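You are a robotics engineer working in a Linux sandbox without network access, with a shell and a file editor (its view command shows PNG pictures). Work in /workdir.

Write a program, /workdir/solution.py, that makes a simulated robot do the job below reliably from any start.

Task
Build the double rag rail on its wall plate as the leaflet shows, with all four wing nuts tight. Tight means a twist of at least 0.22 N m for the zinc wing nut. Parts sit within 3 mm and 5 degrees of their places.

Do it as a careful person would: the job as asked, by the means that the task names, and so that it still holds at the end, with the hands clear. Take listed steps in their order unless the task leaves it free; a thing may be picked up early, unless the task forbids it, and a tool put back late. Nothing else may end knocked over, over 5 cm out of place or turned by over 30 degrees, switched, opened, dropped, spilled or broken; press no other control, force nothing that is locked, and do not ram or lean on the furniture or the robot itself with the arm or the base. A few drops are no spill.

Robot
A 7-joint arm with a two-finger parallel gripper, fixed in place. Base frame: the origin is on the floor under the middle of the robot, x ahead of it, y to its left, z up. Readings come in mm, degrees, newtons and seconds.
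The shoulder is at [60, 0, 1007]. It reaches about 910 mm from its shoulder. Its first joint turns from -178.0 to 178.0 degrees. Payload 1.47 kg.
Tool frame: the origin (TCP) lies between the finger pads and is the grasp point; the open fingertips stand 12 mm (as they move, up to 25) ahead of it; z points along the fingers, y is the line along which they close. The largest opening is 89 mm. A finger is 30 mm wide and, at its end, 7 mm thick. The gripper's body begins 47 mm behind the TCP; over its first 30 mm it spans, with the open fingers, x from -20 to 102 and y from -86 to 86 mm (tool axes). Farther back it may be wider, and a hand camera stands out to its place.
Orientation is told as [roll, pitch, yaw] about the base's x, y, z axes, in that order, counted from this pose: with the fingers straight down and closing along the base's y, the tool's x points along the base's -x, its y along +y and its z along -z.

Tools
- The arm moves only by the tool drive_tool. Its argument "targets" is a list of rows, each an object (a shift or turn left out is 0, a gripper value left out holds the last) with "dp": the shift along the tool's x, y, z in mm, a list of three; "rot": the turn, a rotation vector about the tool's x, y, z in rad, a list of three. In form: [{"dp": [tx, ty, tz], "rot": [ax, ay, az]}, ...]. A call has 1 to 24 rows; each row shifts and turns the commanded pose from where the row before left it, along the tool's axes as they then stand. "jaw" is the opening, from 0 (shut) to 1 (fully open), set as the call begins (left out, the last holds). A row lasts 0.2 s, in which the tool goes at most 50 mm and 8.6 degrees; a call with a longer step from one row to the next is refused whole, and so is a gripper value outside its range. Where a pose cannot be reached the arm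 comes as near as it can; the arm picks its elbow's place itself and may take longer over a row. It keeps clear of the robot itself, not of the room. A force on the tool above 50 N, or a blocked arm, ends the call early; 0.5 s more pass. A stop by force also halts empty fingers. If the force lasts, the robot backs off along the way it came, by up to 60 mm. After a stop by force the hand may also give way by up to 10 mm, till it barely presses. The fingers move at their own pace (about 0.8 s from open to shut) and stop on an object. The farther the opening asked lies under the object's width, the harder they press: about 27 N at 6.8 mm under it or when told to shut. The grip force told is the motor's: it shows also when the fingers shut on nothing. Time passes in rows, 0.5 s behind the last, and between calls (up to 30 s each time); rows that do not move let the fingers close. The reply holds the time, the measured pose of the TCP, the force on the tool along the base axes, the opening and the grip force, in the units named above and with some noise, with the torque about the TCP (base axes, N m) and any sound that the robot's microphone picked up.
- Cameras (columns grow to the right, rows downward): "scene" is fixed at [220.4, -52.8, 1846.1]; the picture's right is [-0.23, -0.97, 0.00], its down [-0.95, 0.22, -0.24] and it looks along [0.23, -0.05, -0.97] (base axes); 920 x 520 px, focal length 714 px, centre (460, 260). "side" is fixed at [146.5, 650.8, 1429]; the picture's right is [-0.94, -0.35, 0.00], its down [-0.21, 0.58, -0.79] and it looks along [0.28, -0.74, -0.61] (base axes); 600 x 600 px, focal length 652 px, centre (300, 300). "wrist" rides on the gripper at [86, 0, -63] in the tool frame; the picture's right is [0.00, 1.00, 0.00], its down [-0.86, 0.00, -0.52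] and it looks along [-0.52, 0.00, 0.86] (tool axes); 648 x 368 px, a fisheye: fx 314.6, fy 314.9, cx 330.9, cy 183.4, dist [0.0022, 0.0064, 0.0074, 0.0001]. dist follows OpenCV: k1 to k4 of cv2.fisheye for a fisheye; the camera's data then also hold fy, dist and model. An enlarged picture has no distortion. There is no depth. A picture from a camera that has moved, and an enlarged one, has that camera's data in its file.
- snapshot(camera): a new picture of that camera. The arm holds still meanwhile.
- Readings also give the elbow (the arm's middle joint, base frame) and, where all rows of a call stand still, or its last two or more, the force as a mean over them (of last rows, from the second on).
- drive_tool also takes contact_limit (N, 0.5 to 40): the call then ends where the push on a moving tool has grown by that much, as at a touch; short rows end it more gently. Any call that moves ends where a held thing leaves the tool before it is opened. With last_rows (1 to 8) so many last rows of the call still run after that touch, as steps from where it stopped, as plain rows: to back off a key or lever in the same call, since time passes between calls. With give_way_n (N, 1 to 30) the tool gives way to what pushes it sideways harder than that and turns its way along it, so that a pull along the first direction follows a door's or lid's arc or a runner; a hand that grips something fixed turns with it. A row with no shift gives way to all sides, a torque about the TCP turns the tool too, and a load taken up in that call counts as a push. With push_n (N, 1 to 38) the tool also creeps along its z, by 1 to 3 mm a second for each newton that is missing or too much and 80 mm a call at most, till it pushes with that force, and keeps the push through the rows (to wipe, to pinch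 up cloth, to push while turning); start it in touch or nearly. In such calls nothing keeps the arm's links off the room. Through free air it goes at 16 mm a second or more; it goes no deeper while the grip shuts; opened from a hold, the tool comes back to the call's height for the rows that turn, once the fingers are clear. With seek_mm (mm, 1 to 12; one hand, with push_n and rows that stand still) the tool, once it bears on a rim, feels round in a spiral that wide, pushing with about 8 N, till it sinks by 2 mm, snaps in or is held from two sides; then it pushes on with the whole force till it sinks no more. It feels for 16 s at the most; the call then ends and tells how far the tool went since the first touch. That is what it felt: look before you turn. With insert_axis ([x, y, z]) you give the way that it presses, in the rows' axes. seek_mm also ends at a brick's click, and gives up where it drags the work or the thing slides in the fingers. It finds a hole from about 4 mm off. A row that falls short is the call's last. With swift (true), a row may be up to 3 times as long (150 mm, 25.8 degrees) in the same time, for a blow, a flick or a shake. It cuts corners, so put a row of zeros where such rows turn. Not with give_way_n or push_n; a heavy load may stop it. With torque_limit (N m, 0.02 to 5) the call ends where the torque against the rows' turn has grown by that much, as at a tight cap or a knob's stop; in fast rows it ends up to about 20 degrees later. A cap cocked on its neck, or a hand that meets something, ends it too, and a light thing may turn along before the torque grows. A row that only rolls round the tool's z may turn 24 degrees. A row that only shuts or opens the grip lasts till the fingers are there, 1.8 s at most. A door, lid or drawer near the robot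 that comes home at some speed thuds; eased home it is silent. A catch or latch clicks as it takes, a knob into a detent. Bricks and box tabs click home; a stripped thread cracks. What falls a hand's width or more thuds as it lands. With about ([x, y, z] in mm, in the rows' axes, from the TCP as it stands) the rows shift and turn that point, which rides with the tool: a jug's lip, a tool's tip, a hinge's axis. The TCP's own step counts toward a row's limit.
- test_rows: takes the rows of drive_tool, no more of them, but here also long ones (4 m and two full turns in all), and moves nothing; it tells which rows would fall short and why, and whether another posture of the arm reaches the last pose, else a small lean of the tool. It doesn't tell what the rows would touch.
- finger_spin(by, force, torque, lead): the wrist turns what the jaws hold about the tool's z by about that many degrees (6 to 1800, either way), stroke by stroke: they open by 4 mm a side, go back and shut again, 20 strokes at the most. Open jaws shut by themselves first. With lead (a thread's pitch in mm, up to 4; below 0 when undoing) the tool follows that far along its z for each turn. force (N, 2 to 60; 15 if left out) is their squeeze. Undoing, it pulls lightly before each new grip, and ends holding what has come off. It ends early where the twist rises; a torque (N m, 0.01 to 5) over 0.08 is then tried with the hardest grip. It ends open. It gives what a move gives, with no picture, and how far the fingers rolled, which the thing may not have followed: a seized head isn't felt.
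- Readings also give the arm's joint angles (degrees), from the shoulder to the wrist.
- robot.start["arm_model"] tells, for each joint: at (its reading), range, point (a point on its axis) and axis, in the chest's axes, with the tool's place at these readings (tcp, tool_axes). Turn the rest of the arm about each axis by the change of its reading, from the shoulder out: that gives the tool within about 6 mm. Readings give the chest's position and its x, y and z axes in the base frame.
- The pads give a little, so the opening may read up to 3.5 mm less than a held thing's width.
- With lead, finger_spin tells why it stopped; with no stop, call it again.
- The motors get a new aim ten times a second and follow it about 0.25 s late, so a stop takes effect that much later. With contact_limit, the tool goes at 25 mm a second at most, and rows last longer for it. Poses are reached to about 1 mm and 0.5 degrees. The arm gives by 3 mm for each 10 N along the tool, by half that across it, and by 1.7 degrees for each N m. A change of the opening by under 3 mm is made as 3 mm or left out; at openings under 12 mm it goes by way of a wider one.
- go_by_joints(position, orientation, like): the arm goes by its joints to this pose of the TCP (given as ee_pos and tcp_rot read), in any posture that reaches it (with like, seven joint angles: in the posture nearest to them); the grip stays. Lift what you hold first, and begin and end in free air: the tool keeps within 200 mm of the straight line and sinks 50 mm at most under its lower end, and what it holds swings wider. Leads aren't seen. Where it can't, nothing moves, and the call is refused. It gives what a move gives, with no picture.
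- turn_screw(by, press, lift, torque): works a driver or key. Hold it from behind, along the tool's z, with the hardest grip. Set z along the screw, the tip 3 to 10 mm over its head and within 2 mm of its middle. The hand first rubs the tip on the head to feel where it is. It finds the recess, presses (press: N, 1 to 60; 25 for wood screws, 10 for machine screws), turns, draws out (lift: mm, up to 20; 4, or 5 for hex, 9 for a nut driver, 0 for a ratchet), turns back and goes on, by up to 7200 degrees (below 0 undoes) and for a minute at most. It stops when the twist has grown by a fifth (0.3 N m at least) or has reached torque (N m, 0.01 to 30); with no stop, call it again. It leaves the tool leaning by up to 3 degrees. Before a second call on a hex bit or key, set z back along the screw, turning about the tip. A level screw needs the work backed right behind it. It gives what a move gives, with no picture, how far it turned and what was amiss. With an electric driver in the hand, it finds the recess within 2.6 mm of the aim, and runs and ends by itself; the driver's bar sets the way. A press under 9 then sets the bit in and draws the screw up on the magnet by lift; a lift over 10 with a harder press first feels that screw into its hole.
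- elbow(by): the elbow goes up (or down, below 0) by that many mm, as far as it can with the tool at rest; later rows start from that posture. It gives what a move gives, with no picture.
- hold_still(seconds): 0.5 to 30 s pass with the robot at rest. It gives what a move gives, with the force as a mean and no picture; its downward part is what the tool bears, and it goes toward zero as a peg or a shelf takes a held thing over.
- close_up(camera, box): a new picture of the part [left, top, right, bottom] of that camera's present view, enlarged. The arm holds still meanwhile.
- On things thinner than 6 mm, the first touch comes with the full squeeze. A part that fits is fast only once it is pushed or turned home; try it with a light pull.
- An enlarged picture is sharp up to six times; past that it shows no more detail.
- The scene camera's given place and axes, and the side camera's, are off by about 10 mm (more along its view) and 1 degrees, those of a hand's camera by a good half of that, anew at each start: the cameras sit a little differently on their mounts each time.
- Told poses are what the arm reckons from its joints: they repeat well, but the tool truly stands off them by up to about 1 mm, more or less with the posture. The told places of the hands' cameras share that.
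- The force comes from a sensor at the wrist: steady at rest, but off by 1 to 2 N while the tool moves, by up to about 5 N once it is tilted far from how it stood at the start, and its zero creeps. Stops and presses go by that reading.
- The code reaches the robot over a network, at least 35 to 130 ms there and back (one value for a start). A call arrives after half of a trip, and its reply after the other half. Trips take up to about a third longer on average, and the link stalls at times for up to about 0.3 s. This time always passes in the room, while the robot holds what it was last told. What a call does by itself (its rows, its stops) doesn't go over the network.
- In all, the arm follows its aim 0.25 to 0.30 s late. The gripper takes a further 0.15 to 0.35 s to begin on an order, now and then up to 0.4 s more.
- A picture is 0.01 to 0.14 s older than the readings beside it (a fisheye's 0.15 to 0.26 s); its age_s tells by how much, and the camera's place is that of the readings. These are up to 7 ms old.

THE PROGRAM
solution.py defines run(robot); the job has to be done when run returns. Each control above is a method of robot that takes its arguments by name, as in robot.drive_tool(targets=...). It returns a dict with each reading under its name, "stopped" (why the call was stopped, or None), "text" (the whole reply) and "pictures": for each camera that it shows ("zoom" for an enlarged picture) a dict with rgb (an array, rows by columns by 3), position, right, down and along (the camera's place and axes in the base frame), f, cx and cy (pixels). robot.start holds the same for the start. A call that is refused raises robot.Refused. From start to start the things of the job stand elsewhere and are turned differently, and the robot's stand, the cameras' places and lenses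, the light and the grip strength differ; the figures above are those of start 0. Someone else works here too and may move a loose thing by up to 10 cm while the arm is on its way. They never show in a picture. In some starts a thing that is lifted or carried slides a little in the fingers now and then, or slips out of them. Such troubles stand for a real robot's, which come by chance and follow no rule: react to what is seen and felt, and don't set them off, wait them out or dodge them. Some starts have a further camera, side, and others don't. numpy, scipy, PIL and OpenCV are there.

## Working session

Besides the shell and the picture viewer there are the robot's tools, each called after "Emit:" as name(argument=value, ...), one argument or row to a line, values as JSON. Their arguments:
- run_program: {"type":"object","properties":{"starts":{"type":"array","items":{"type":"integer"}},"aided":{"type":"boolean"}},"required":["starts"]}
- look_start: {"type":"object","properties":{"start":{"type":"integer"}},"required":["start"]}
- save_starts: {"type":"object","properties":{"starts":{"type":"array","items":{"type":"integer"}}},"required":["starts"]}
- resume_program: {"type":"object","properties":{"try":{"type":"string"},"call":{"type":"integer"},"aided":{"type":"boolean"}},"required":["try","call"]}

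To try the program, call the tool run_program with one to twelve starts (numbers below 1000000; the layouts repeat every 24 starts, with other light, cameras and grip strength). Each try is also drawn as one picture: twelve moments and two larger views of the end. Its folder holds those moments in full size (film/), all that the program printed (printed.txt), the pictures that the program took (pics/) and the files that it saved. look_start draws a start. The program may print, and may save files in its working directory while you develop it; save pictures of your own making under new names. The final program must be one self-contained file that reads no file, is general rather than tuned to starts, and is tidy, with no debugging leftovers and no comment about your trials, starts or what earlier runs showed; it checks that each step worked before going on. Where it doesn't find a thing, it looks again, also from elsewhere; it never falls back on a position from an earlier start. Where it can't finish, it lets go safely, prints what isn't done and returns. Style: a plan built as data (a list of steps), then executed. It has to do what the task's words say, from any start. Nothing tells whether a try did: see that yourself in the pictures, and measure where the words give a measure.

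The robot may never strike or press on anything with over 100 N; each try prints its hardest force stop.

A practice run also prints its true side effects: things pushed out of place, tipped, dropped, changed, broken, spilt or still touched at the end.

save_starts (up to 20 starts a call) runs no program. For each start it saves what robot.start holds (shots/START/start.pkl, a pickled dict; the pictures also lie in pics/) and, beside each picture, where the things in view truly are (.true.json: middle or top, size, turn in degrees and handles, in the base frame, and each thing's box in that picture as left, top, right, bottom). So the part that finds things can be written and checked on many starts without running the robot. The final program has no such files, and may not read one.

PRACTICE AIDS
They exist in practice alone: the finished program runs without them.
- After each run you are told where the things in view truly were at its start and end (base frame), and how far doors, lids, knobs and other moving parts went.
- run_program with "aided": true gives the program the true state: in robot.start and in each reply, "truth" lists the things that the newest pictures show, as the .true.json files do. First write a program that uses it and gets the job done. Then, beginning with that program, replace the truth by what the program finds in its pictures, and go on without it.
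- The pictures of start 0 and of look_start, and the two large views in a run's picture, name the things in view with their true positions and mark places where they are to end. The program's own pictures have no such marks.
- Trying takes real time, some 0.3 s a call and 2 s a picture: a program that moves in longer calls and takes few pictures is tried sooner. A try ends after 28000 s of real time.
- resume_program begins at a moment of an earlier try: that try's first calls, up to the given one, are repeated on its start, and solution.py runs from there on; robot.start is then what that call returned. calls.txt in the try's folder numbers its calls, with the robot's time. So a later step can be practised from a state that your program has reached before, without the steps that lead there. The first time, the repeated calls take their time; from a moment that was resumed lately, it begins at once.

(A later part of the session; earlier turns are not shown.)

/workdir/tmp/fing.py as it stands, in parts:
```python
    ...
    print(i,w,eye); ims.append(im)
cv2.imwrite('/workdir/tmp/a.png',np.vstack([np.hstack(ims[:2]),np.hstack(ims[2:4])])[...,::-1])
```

```bash
cd /workdir; grep -h "leant" runs/02*/log.txt | cut -c1-700 | head -5; grep -E "^19[0-6]|^20[2-4]" runs/021_start2/log.txt | cut -c1-200; python3 - <<'P'
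import glob,cv2,numpy as np
fs=[glob.glob(f'runs/021_start{s}/L{n:03d}_*')[0] for s,n in ((4,199),(4,202),(2,187),(2,189),(21,153),(21,155),(4,273),(18,270))]
ims=[cv2.imread(f) for f in fs]
for f,i in zip(fs,ims): cv2.putText(i,f[9:-4],(5,25),0,0.8,(0,255,255),2)
rows=[np.hstack(ims[:3]),np.hstack(ims[3:6]),np.hstack(ims[6:])]; W=max(r.shape[1] for r in rows)
o=np.vstack([np.pad(r,((0,0),(0,W-r.shape[1]),(0,0))) for r in rows]); cv2.imwrite('tmp/a.png',cv2.resize(o,None,fx=0.6,fy=0.6,interpolation=cv2.INTER_AREA))
P
```

```text
   call 826 drive_tool {'contact_limit': np.float64(8.80966367582267)} t: 1168.0 | ee_pos: [354.1, -329.5, 796.2] | tcp_rot: [2.0, 74.5, 105.6] | contact_force: [2.9, -0.5, -0.3] | ft_torque: [-0.01, 0.12, -0.37] | gripper_width: 37.2 | grip_force: 25.8 | the wrist leant on something, up to 53 N | hardest press of base, trunk or arm so far: 53 N | stops so far: 1 | stopped in row 3: the arm was blocked (hand on something outside); the commanded pose is now the measured one
   call 827 drive_tool {'contact_limit': np.float64(8.80966367582267)} t: 1169.2 | ee_pos: [354.7, -329.4, 797.7] | tcp_rot: [0.1, 74.8, 103.9] | contact_force: [2.9, -0.6, -0.5] | ft_torque: [-0.03, 0.11, -0.37] | gripper_width: 37.2 | grip_force: 26.2 | the wrist leant on something, up to 53 N | hardest press of base, trunk or arm so far: 53 N | stops so far: 2 | stopped in row 3: the arm was blocked (hand on something outside); the commanded pose is now the measured one
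190 c797 t1128 examine wing nut 0.61 [470.4 249.4 757. ] [ -22.1 -102.3   91.5]
191 c798 t1128 grasp open 45 width 37 bite 4.0 polar [ 468.   31.  774.    0.   -0. -163.] 0.00 [-12.5   0.   16.6] [56.6 76.8 56.1]
192 c803 t1147 hover wing nut 0.62 [470.3 248.9 757.2] [ -22.3 -102.    91.6] moved [-0.1 -0.6  0.2] [-0.2  0.1 -0.2]
193 c806 t1155 shut width 37.2 force 25.8 [-0.3, 0.2, 0.5] 0.00 [-13.6  -0.8  16.5] [56.1 77.3 56.4]
194 c810 t1159 held wing nut 0.57 [-14.1  -0.   16.8] [55.6 77.  56.5] moved [-0.5  0.7  0.3] [-0.2 -0.5  0.1]
195 c824 t1159 berth [439. -48. 779. -36. -65. -28.] 0.00 [ 354.3 -340.4  760.4] [  6.5 -23.5 173.5]
196 c827 t1169 short  19.17 [ 354.7 -329.4  797.7] [ 91.7 -71.9  70.1]
202 c852 t1206 !!! screw on the near right wing nut: the arm did not get through: out of reach 0.00 [0. 0. 0.] [0. 0. 0.]
203 c856 t1209 held wing nut 0.60 [-1.4 -0.  16.7] [  -0.1 -179.4   -0.6] moved [-0.  -0.   0.1] [-0.   0.1  0.1]
204 c857 t1209 berth [ 450.  -49.  775.    1.    0. -105.] 0.00 [ 358.4 -336.8  758.6] [ 0.  -0.  26.5]
```

View /workdir/tmp/a.png

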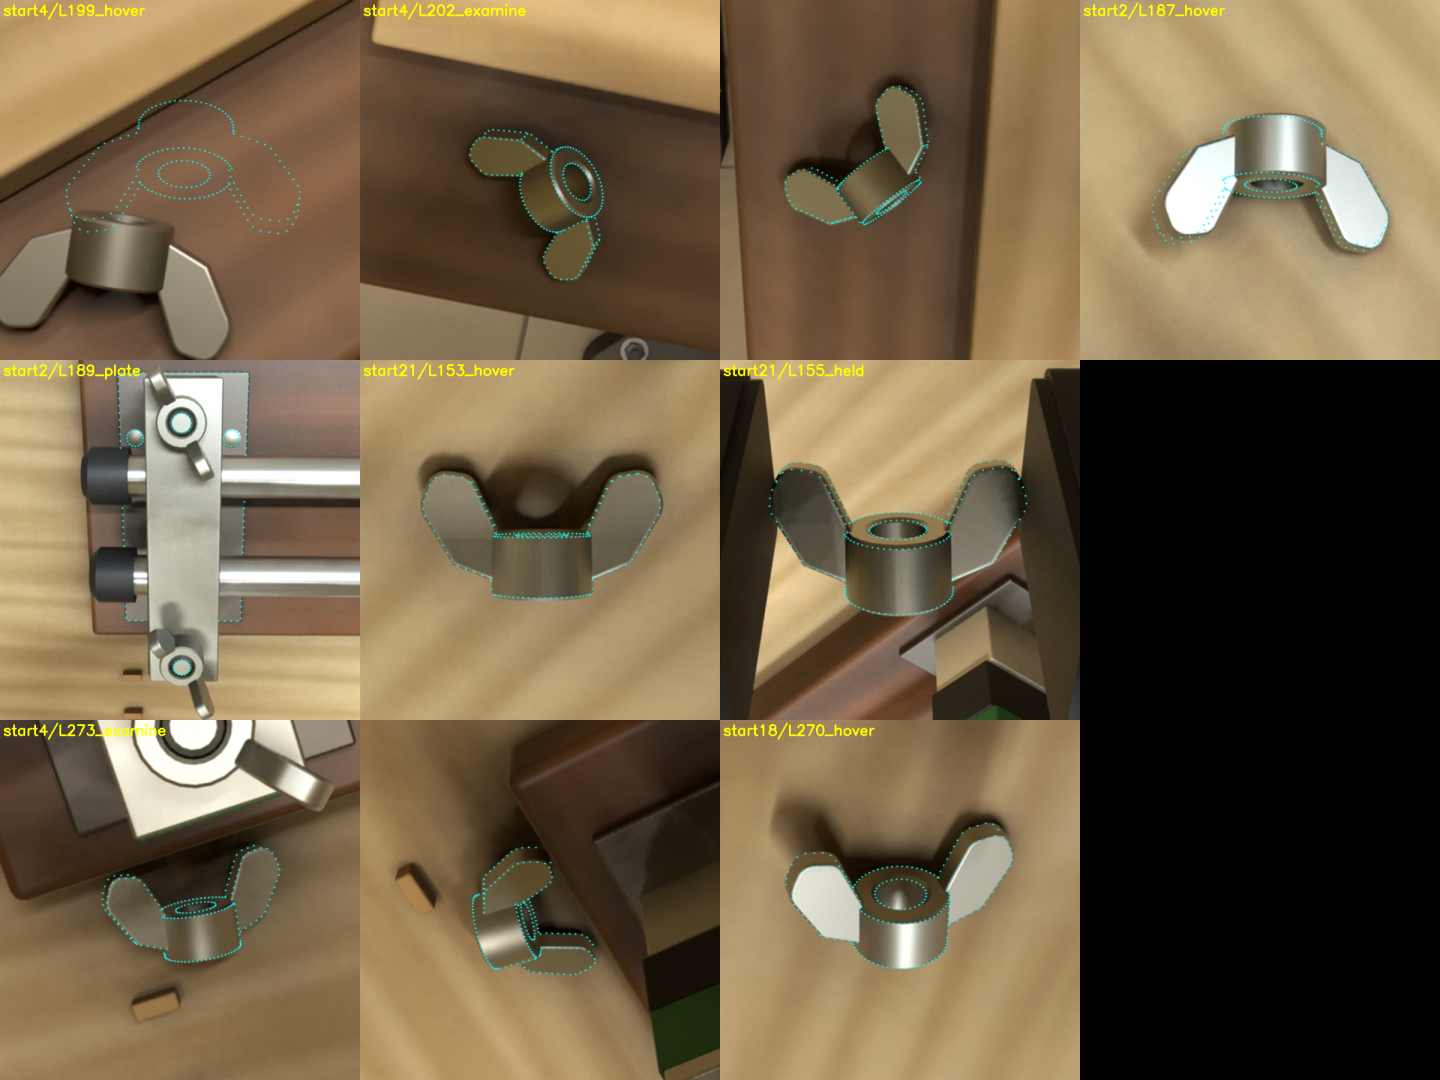

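```bash
cd /workdir; wc -l src/[1-8]*.py; cat src/10_math.py src/20_shape.py src/25_parts.py
```

```text
   73 src/10_math.py
  120 src/20_shape.py
  113 src/25_parts.py
  173 src/30_fit.py
  161 src/40_arm.py
   62 src/45_eye.py
  202 src/50_map.py
  143 src/60_scene.py
   86 src/70_work.py
  151 src/72_find.py
  130 src/75_grasp.py
  184 src/77_handle.py
  164 src/80_build.py
  142 src/85_nut.py
   47 src/88_plan.py
 1951 total
import functools
import itertools
import math
from dataclasses import dataclass, field

import cv2
import numpy as np
from scipy.optimize import least_squares
from scipy.spatial.transform import Rotation

# ---------------------------------------------------------------------------
# Vectors and poses (mm and degrees; a pose is a 4x4 matrix)
# ---------------------------------------------------------------------------

X, Y, Z = np.eye(3)
inv = np.linalg.inv
norm = np.linalg.norm


def unit(v):
    return v / np.maximum(norm(v, axis=-1, keepdims=True), 1e-12)


def wrap(angle):
    return (angle + 180.0) % 360.0 - 180.0


def heading(v):
    return math.degrees(math.atan2(v[1], v[0]))


def angle_between(a, b):
    return math.degrees(math.atan2(norm(np.cross(a, b)), np.dot(a, b)))


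def pose(axes=None, place=None):
    T = np.eye(4)
    if axes is not None:
        T[:3, :3] = axes
    if place is not None:
        T[:3, 3] = place
    return T


def shift(v):
    return pose(place=v)


def turn(rotation_vector, about=None):
    """Rotation by a vector in degrees, round the origin or round a point."""
    T = pose(Rotation.from_rotvec(rotation_vector, degrees=True).as_matrix())
    return T if about is None else shift(about) @ T @ shift(-np.asarray(about))


def rotation_of(T):
    return Rotation.from_matrix(T[:3, :3]).as_rotvec(degrees=True)


def frame(place, z, x):
    """Pose with that z axis and an x axis as near to x as can be."""
    z = unit(np.asarray(z, float))
    y = unit(np.cross(z, x))
    return pose(np.column_stack([np.cross(y, z), y, z]), place)


def apply(T, points):
    return np.asarray(points, float) @ T[:3, :3].T + T[:3, 3]


def bearing(angle):
    return turn(Z * angle)[:3, 0]


# ---------------------------------------------------------------------------
# Shapes: what a part's edges look like, and what it hides
# ---------------------------------------------------------------------------

def spokes(axis, count):
    t = np.arange(count) * 2 * math.pi / count
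    u, v = frame(None, axis, X + Y + Z)[:3, :2].T
    return np.outer(np.cos(t), u) + np.outer(np.sin(t), v)


class Solid:
    """A convex body."""

    def __init__(self, corners, normals):
        self.corners, self.normals, self.offsets = corners, normals, (corners @ normals.T).max(0)


class Shape:
    """Samples along sharp edges, round rods (whose outline depends on the view) and convex solids."""

    def __init__(self, step):
        self.step = step
        self.points, self.tangents = np.zeros((0, 3)), np.zeros((0, 3))
        self.rods, self.solids = [], []

    def add(self, points, tangents):
        self.points = np.vstack([self.points, points])
        self.tangents = np.vstack([self.tangents, np.broadcast_to(unit(tangents), points.shape)])

    def spread(self, a, b):
        n = max(1, round(norm(b - a) / self.step))
        return a + np.outer((np.arange(n) + 0.5) / n, b - a)

    def line(self, a, b):
        self.add(self.spread(a, b), b - a)

    def loop(self, outline):
        for i, corner in enumerate(outline):
            self.line(outline[i - 1], corner)

    def ring(self, centre, axis, radius):
        out = spokes(axis, max(16, round(3 * math.pi * radius / self.step)))
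        self.add(centre + radius * out, np.cross(axis, out))

    def solid(self, outline, extent):
        """A convex outline drawn out along a vector."""
        sides = unit(np.cross(np.roll(outline, -1, 0) - outline, extent))
        sides *= np.sign(np.sum(sides * (outline - outline.mean(0)), 1))[:, None]
        normals = np.vstack([sides, unit(extent), -unit(extent)])
        self.solids.append(Solid(np.vstack([outline, outline + extent]), normals))

    def prism(self, outline, extent, creases=None):
        """The edges of an outline drawn out along a vector; creases lists its sharp corners."""
        self.loop(outline)
        self.loop(outline + extent)
        for corner in outline if creases is None else outline[list(creases)]:
            self.line(corner, corner + extent)

    def box(self, low, high, edges=True):
        (x0, y0, z0), (x1, y1, z1) = low, high
        outline = np.array([[x0, y0, z0], [x1, y0, z0], [x1, y1, z0], [x0, y1, z0]], float)
        self.solid(outline, Z * (z1 - z0))
        if edges:
            self.prism(outline, Z * (z1 - z0))

    def rod(self, a, b, radius):
        self.rods.append((self.spread(a, b), unit(b - a), radius))
        self.solid(a + radius * spokes(b - a, 16), b - a)

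    def edges_from(self, eye):
        """The edge samples and their tangents, as seen from a point in the shape's frame."""
        points, tangents = [self.points], [self.tangents]
        for spine, axis, radius in self.rods:
            across = eye - spine[0] - axis * np.dot(eye - spine[0], axis)
            k = min(radius / max(norm(across), 1e-6), 1.0)
            for side in (-1, 1):
                points.append(spine + radius * (k * unit(across)
                                                + side * math.sqrt(1 - k * k) * np.cross(axis, unit(across))))
                tangents.append(np.broadcast_to(axis, spine.shape))
        return np.vstack(points), np.vstack(tangents)

    def skin(self):
        """Points on the sides of the solids."""
        def between(a, b):
            return np.linspace(a, b, 2 + int(np.max(norm(b - a, axis=-1)) / 2.5))

        sides = (between(*np.split(solid.corners, 2)) for solid in self.solids)
        return np.vstack([between(side, np.roll(side, 1, axis=1))[:-1].reshape(-1, 3) for side in sides])

    def solids_at(self, T):
        return [Solid(apply(T, solid.corners), solid.normals @ T[:3, :3].T) for solid in self.solids]


def hidden(points, solids, eye):
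    """Which of the points lie in one of the solids, or behind it as seen from the eye."""
    result = np.zeros(len(points), bool)
    for solid in solids:
        rate = (eye - points) @ solid.normals.T
        at = (solid.offsets - 0.15 - points @ solid.normals.T) / np.where(np.abs(rate) < 1e-9, 1e-9, rate)
        result |= np.where(rate < 0, at, 0).max(1, initial=0) < np.where(rate >= 0, at, 1).min(1, initial=1)
    return result


def corners(size):
    return np.array(list(itertools.product((-0.5, 0.5), repeat=3))) * size


def box_distance(points, T, size):
    """How far each point is from a box; below 0 within it."""
    out = np.abs((points - T[:3, 3]) @ T[:3, :3]) - np.divide(size, 2)
    return norm(np.maximum(out, 0), axis=1) + np.minimum(out.max(1), 0)


def box_points(low, high, step):
    """Points on the faces of a box."""
    axes = [np.linspace(a, b, 1 + math.ceil(abs(b - a) / step)) for a, b in zip(low, high)]
    grid = np.stack(np.meshgrid(*axes), -1).reshape(-1, 3)
    return grid[np.any(np.isclose(grid, low) | np.isclose(grid, high), axis=1)]


# ---------------------------------------------------------------------------
# The kit. A part's frame has its origin in the middle, x along it and z up as it is built in.
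# ---------------------------------------------------------------------------

TABLE_Z = 740.0
BOARD_SIZE = np.array([750.0, 290.0, 9.0])
BOARD_Z = TABLE_Z + BOARD_SIZE[2]
BOARD_RESTS = ([((x, y, 2.5), (11, 5, 5)) for x in (-137, 137) for y in (-121, -99, -63, -41)]
               + [((x, y, 4.5), (24, 8, 9)) for x in (-335, 335) for y in (-115, -29)])
PLATE_SIZE = np.array([310.0, 135.0, 18.0])
STUD_X, STUD_Y, STUD_TOP = 110.0, 43.0, 85.0
FOOT_TOP = 20.0
GROOVE_Y = 20.0
THREAD_PITCH = 1.25


def board_shape():
    """The board; its origin lies in the middle of its top."""
    shape = Shape(8.0)
    low, high = BOARD_SIZE * [-0.5, -0.5, -1], BOARD_SIZE * [0.5, 0.5, 0]
    shape.box(low, high, edges=False)
    top = corners(BOARD_SIZE * [1, 1, 0])
    for a, b in ((0, 4), (2, 6), (0, 2), (2, 0), (4, 6), (6, 4)):    # the short ends count twice
        shape.line(top[a], top[b])
    return shape


def plate_shape():
    """The wall plate; its origin lies in the middle of its underside."""
    shape = Shape(3.0)
    shape.box(PLATE_SIZE * [-0.5, -0.5, 0], PLATE_SIZE * [0.5, 0.5, 1], edges=False)
    for x in (-STUD_X, STUD_X):
        shape.loop(corners((55, 115, 0))[[0, 2, 6, 4]] + [x, 0, FOOT_TOP])
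        for side in (-1, 1):
            for rivet in (-21, 21):
                shape.ring(np.array([x + rivet, 30 * side, FOOT_TOP + 0.2]), Z, 3.5)
            stud = np.array([x, STUD_Y * side, 0])
            shape.rod(stud + Z * FOOT_TOP, stud + Z * (STUD_TOP - 1), 3.85)
            shape.ring(stud + Z * STUD_TOP, Z, 3.0)
    return shape


def block_shape(width, height, grooves=0):
    """A block with two holes; grooves is 1 for grooves on top, -1 for grooves beneath."""
    shape = Shape(2.5)
    w, h = width / 2, height / 2
    if grooves:
        t = np.radians(np.linspace(3.4, 176.6, 9))
        outline = [[-56, -w, h], [-56, -w, -h], [56, -w, -h], [56, -w, h]]
        outline += [[x + 8.5 * math.cos(a), -w, 8 - 8.5 * math.sin(a)] for x in (GROOVE_Y, -GROOVE_Y) for a in t]
        shape.prism(np.array(outline) * [1, 1, grooves], Y * width, (0, 1, 2, 3, 4, 12, 13, 21))
        for x0, x1, top in ((-56, 56, -0.5), (-56, -28.5, h), (-11.5, 11.5, h), (28.5, 56, h)):
            shape.box((x0, -w, -h * grooves), (x1, w, top * grooves), edges=False)
    else:
        shape.box((-56, -w, -h), (56, w, h))
    for x, z in itertools.product((-STUD_Y, STUD_Y), (-h, h)):
        shape.ring(np.array([x, 0, z]), Z, 4.9)
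    return shape


def bar_shape(ends=(-X, X)):
    """A bar is known by its black caps: the tube mirrors what is round it and shows no outline."""
    shape = Shape(1.5)
    shape.solid(X * -128.5 + 8.0 * spokes(X, 24), X * 257)
    for end in ends:
        shape.rod(end * 128.5, end * 143, 11.0)
        for at, radius in ((128.5, 11), (143, 11), (146, 8)):
            shape.ring(end * at, X, radius)
    return shape


def nut_shape():
    shape = Shape(1.3)
    shape.rod(Z * -9.55, Z * -0.45, 8.0)
    for z, radius in itertools.product((-9.55, -0.45), (4.2, 7.95)):
        shape.ring(Z * z, Z, radius)
    wing = np.array([[x, -2.0, z] for x, z in ((7.4, -7.4), (13.8, -4.8), (18.6, 3.3), (18.4, 5.6), (17.2, 8.2),
                                               (15.9, 9.3), (11.7, 8.7), (10.6, 7.4), (7.3, 0.6))])
    for side in (-1, 1):
        shape.prism(wing * [side, 1, 1], Y * 4, creases=(1,))
        shape.solid(wing * [side, 1, 1], Y * 4)
    return shape


@dataclass(eq=False)
class Kind:
    name: str
    shape: Shape
    size: tuple
    colour: str
    level: float            # height of its middle over the plate's underside, once built in
    bite: float             # how far the fingertips should reach down the faces that they hold
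    two_sided: bool = False  # may be built in either face up

    def skin(self):
        """Points on its surface."""
        return self.shape.skin()


BOARD = board_shape()
PLATE = plate_shape()
CAP = bar_shape([X])
CAP_X = 137.0
SPACER = Kind("spacer block", block_shape(26, 20), (112, 26, 20), "pale", 30.0, 13.0, True)
SADDLE = Kind("lower saddle", block_shape(26, 15, 1), (112, 26, 15), "black", 47.5, 11.5)
BAR = Kind("rail bar", bar_shape(), (292, 22, 22), "capped", 55.0, 9.0, True)
CLAMP = Kind("upper clamp", block_shape(26, 15, -1), (112, 26, 15), "green", 62.5, 7.0)
STRAP = Kind("steel strap", block_shape(25.5, 4), (112, 26, 4), "pale", 72.0, 7.0, True)
NUT = Kind("wing nut", nut_shape(), (38, 16, 20), "small", 84.0, 7.0)
KIT = {CLAMP: 2, BAR: 2, SADDLE: 2, SPACER: 2, STRAP: 2, NUT: 4}
```

```bash
cd /workdir; cat src/40_arm.py src/70_work.py
```

```text
# ---------------------------------------------------------------------------
# The hand and the arm
# ---------------------------------------------------------------------------

FULL_OPENING = 88.8
FINGERS_DOWN = turn(X * 180)
WRIST = Z * -247.0      # in the tool's frame


def tip_reach(opening):
    """How far the fingertips stand ahead of the TCP; the fingers swing on links of 55 mm."""
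    return math.sqrt(55.0 ** 2 - (opening / 2 - 8.9) ** 2) - 30.0


def hand_boxes(opening):
    """The hand as boxes in the tool's frame: (low corner, high corner, room to keep round it)."""
    gap, tip = opening / 2, tip_reach(opening)
    knuckle = 52 + 34 * (opening / FULL_OPENING) ** 0.7
    finger = [((-15, gap, tip - 40), (15, gap + 7, tip), 1.0),
              ((-8, gap + 7, tip - 41), (8, gap + 14, tip - 7.8), 1.0),
              ((-14, gap + 2, -47), (14, gap + 17, tip - 41), 2.0),
              ((-10, gap + 17, -47), (10, gap + 28, tip - 46), 2.0),
              ((-10, gap + 28, -77), (10, knuckle, tip - 56), 3.0)]
    twin = [((a[0], -b[1], a[2]), (b[0], -a[1], b[2]), room) for a, b, room in finger]
    return finger + twin + [((-24, -52, -77), (24, 52, -46), 4.0),      # the body
                            ((66, -22, -85), (102, 22, -47), 6.0),      # the camera
                            ((-38, -55, -150), (70, 55, -77), 5.0),
                            ((-50, -50, -290), (50, 50, -150), 15.0)]


@functools.lru_cache(maxsize=None)
def hand_points(opening):
    """Points on the hand, each with the room to keep round it."""
    clouds = [(box_points(low, high, 4 + 1.5 * room), room) for low, high, room in hand_boxes(opening)]
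    return np.vstack([c for c, _ in clouds]), np.concatenate([np.full(len(c), room) for c, room in clouds])


def hand_shape(opening):
    """What of the hand can stand in its own camera's way."""
    shape = Shape(1.0)
    for low, high, _ in hand_boxes(opening)[:-3]:
        shape.box(np.subtract(low, [1, 0, 1]), np.add(high, [1, 0, 1]), edges=False)
    return shape


def upright_tool(place, camera_heading):
    return shift(place) @ turn(Z * camera_heading) @ FINGERS_DOWN


def straight(start, goal, step, degrees=8.0):
    """Poses along a straight line, the start left out."""
    way, spin = goal[:3, 3] - start[:3, 3], rotation_of(goal @ inv(start))
    n = max(1, math.ceil(norm(way) / step), math.ceil(norm(spin) / degrees))
    return [moved(start, np.concatenate([way, spin]) * (i + 1) / n) for i in range(n)]


class Arm:
    """Moves the tool through poses in the base frame and keeps the last readings."""

    def __init__(self, robot):
        self.robot = robot
        self.shoulder = np.add(robot.start["chest position"], robot.start["arm_model"]["point"][0])
        self.note(robot.start)
        self.aim = self.pose
        self.resting = True

    def note(self, reply):
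        self.reply = reply
        axes = Rotation.from_euler("xyz", reply["tcp_rot"], degrees=True).as_matrix() @ np.diag([-1.0, 1.0, -1.0])
        self.pose = pose(axes, reply["ee_pos"])
        self.opening = reply["gripper_width"]
        return reply

    def rows(self, poses):
        steps = (inv(a) @ b for a, b in zip([self.aim] + poses, poses))
        return [{"dp": s[:3, 3].tolist(), "rot": np.radians(rotation_of(s)).tolist()} for s in steps]

    def drive(self, poses, **options):
        """Runs through the poses; tells whether it got to the last without being stopped."""
        self.resting = False
        for first in range(0, len(poses), 24):
            chunk = poses[first:first + 24]
            reply = self.note(self.robot.drive_tool(targets=self.rows(chunk), **options))
            if reply["stopped"] or "out of reach" in reply["text"]:
                self.aim = self.pose
                return False
            self.aim = chunk[-1]
        return True

    def line(self, goal, step=30.0, **options):
        return self.drive(straight(self.aim, goal, step), **options)

    def rest(self):
        if not self.resting:
            self.note(self.robot.hold_still(seconds=0.5))
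            self.resting = True

    def reckon(self):
        """In free air: corrects the pose that the arm is thought to aim at by the readings."""
        off = np.concatenate([self.pose[:3, 3] - self.aim[:3, 3], rotation_of(self.pose @ inv(self.aim))])
        self.aim = moved(self.aim, off if norm(off[:3]) > 1.5 else 0.6 * off)

    def trim(self, goal, within=0.65):
        """In free air: goes to the goal and takes out what the tool stands off it."""
        for _ in range(5):
            self.line(goal)
            self.rest()
            off = inv(goal) @ self.pose
            if np.abs(off[:3, 3]).max() <= within and np.abs(rotation_of(off)).max() <= 0.45:
                break
            self.reckon()

    def raise_elbow(self):
        """The elbow drifts sideways and down over many moves; this brings it back up."""
        across = unit(np.cross(Z, apply(self.pose, WRIST) - self.shoulder))
        if abs(np.dot(self.reply["elbow"] - self.shoulder, across)) > 110:
            self.note(self.robot.elbow(by=300))

    def jaws(self, opening):
        self.drive([self.aim], jaw=float(np.clip(opening / FULL_OPENING, 0, 1)))

    def reaches(self, poses):
        """Whether the arm can follow these poses from where it stands."""
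        if len(poses) > 24:
            poses = [poses[i] for i in np.linspace(0, len(poses) - 1, 24).round().astype(int)]
        return "fall short" not in self.robot.test_rows(targets=self.rows(poses))["text"]

    def polar(self, T):
        """A pose as reach, bearing, height, lean (two parts) and the camera's heading from straight out."""
        out = T[:3, 3] - self.shoulder
        local = turn(Z * -heading(out)) @ T
        lean = unit(np.cross(-Z, local[:3, 2])) * angle_between(-Z, local[:3, 2])
        return np.array([norm(out[:2]), heading(out), T[2, 3], *lean[:2], heading((turn(-lean) @ local)[:3, 0])])

    def from_polar(self, polar):
        reach, angle, height, lean_x, lean_y, spin = polar
        place = self.shoulder * [1, 1, 0] + bearing(angle) * reach + Z * height
        return shift(place) @ turn(Z * angle) @ turn([lean_x, lean_y, 0]) @ turn(Z * spin) @ FINGERS_DOWN

    def swing(self, start, goal):
        """Poses round the shoulder from start to goal, which keep the wrist's roll within its range."""
        a, b = self.polar(start), self.polar(goal)
        roll = self.reply["joint angles"][6]
        a[5] = wrap(a[5] + roll) - roll
        for n in itertools.count(1):
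            poses = [self.from_polar(a + (b - a) * i / n) for i in range(n + 1)]
            if all(len(straight(p, q, 40.0)) == 1 for p, q in zip(poses, poses[1:])):
                return poses[1:]

    def span(self, T):
        """How far the arm has to stretch from its shoulder for a pose."""
        wrist = apply(T, WRIST) - self.shoulder
        along = np.dot(wrist, T[:3, 2])
        return math.hypot(along, math.sqrt(max(wrist @ wrist - along ** 2, 0)) - 76)

    def strain(self, T):
        """0 for a pose that suits the arm, 1 or more for one that it will hardly reach."""
        span = self.span(T)
        return max(0.0, (span - 600) / 45, (190 - span) / 50, (abs(self.polar(T)[5]) - 110) / 55)


# ---------------------------------------------------------------------------
# Getting about
# ---------------------------------------------------------------------------

TRAVEL_Z = BOARD_Z + 103.0      # nothing of the hand or its load travels lower
LOOK_DISTANCE = 220.0


class Setback(Exception):
    """Something did not work; a new look and a new try may mend it."""


class Mover:
    def __init__(self, robot):
        self.arm = Arm(robot)
        self.eye = Eye(self.arm)
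        self.scene = Scene()
        self.held = None        # the part in the hand
        self.grip = None        # its pose in the tool's frame
        self.tried = []         # holds that were tried for the step at hand and came to nothing
        self.tile_offsets = itertools.cycle([(0, 0, 0), (-40, -45, 0), (40, 40, 0)])

    def lifted(self, T):
        """The pose, raised as far as it takes to travel safely."""
        points = np.vstack([hand_points(round(self.arm.opening))[0]]
                           + ([apply(self.grip, corners(self.held.kind.size))] if self.held else []))
        points = apply(T, points)
        return shift(Z * max(0, TRAVEL_Z - points[:, 2].min(), 15 - self.scene.over_clutter(points).min())) @ T

    def aloft(self, T):
        """The pose lifted, and drawn in a little where it would else be out of reach."""
        high = self.lifted(T)
        excess = np.clip(self.arm.span(high) - 636, 0, 0.3 * (high[2, 3] - T[2, 3]))
        return shift(-excess * bearing(self.radial(T[:3, 3]))) @ high

    def rise(self, least=0.0):
        """Lifts the hand clear of everything on the board."""
        self.arm.line(self.aloft(shift(Z * least) @ self.arm.aim))

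    def route(self, goal):
        """Up, round and down."""
        start = self.arm.aim
        high = self.aloft(start)
        marks = [start, high] + [self.lifted(T) for T in self.arm.swing(high, self.aloft(goal))] + [goal]
        legs = [straight(a, b, 45.0, 8.4) for a, b in zip(marks, marks[1:]) if not np.allclose(a, b)]
        return sum(legs, []) or [goal]

    def travel(self, goal):
        if not self.arm.drive(self.route(goal)):
            raise Setback(f"the arm did not get through: {self.arm.reply['stopped'] or 'out of reach'}")
        self.arm.raise_elbow()

    def can_reach(self, goal, *then):
        return self.arm.reaches(self.route(goal) + list(then))

    def travel_to_one_of(self, goals):
        for goal in itertools.islice((T for T in goals if self.arm.strain(T) < 1.2), 12):
            if self.can_reach(goal):
                return self.travel(goal)
        raise Setback("no place to look from is in reach")

    def go_and_face(self, point, camera_heading, distance=LOOK_DISTANCE, tip=0.0):
        """Brings the camera before a point, if it can with this heading and the tool tipped so far toward it."""
        out = bearing(self.radial(point))
        options = []
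        for swerve, outward, back in itertools.product((0, 20, -20, 45, -45, 90, -90, 180), (0, 15, 30, -15), (0, 40)):
            angle = camera_heading + swerve
            lean = np.cross(bearing(angle), Z) * tip + np.cross(out, Z) * outward
            T = self.eye.station(point, distance + back, angle, lean)
            high = self.lifted(T)
            cost = abs(swerve) / 60 + abs(outward) / 30 + back / 60 + 3 * self.arm.strain(high)
            options.append((cost + (high[2, 3] - T[2, 3]) / 15, high))
        self.travel_to_one_of(cheapest(options))

    def radial(self, point):
        return heading(point - self.arm.shoulder)

    def look_at(self, points, pad, part=None, plate=True):
        return self.eye.look(points, pad, self.scene.solids(part, plate))


def cheapest(options):
    """The options of (cost, option) pairs, the cheapest first."""
    return [option for _, option in sorted(options, key=lambda pair: pair[0])]
```

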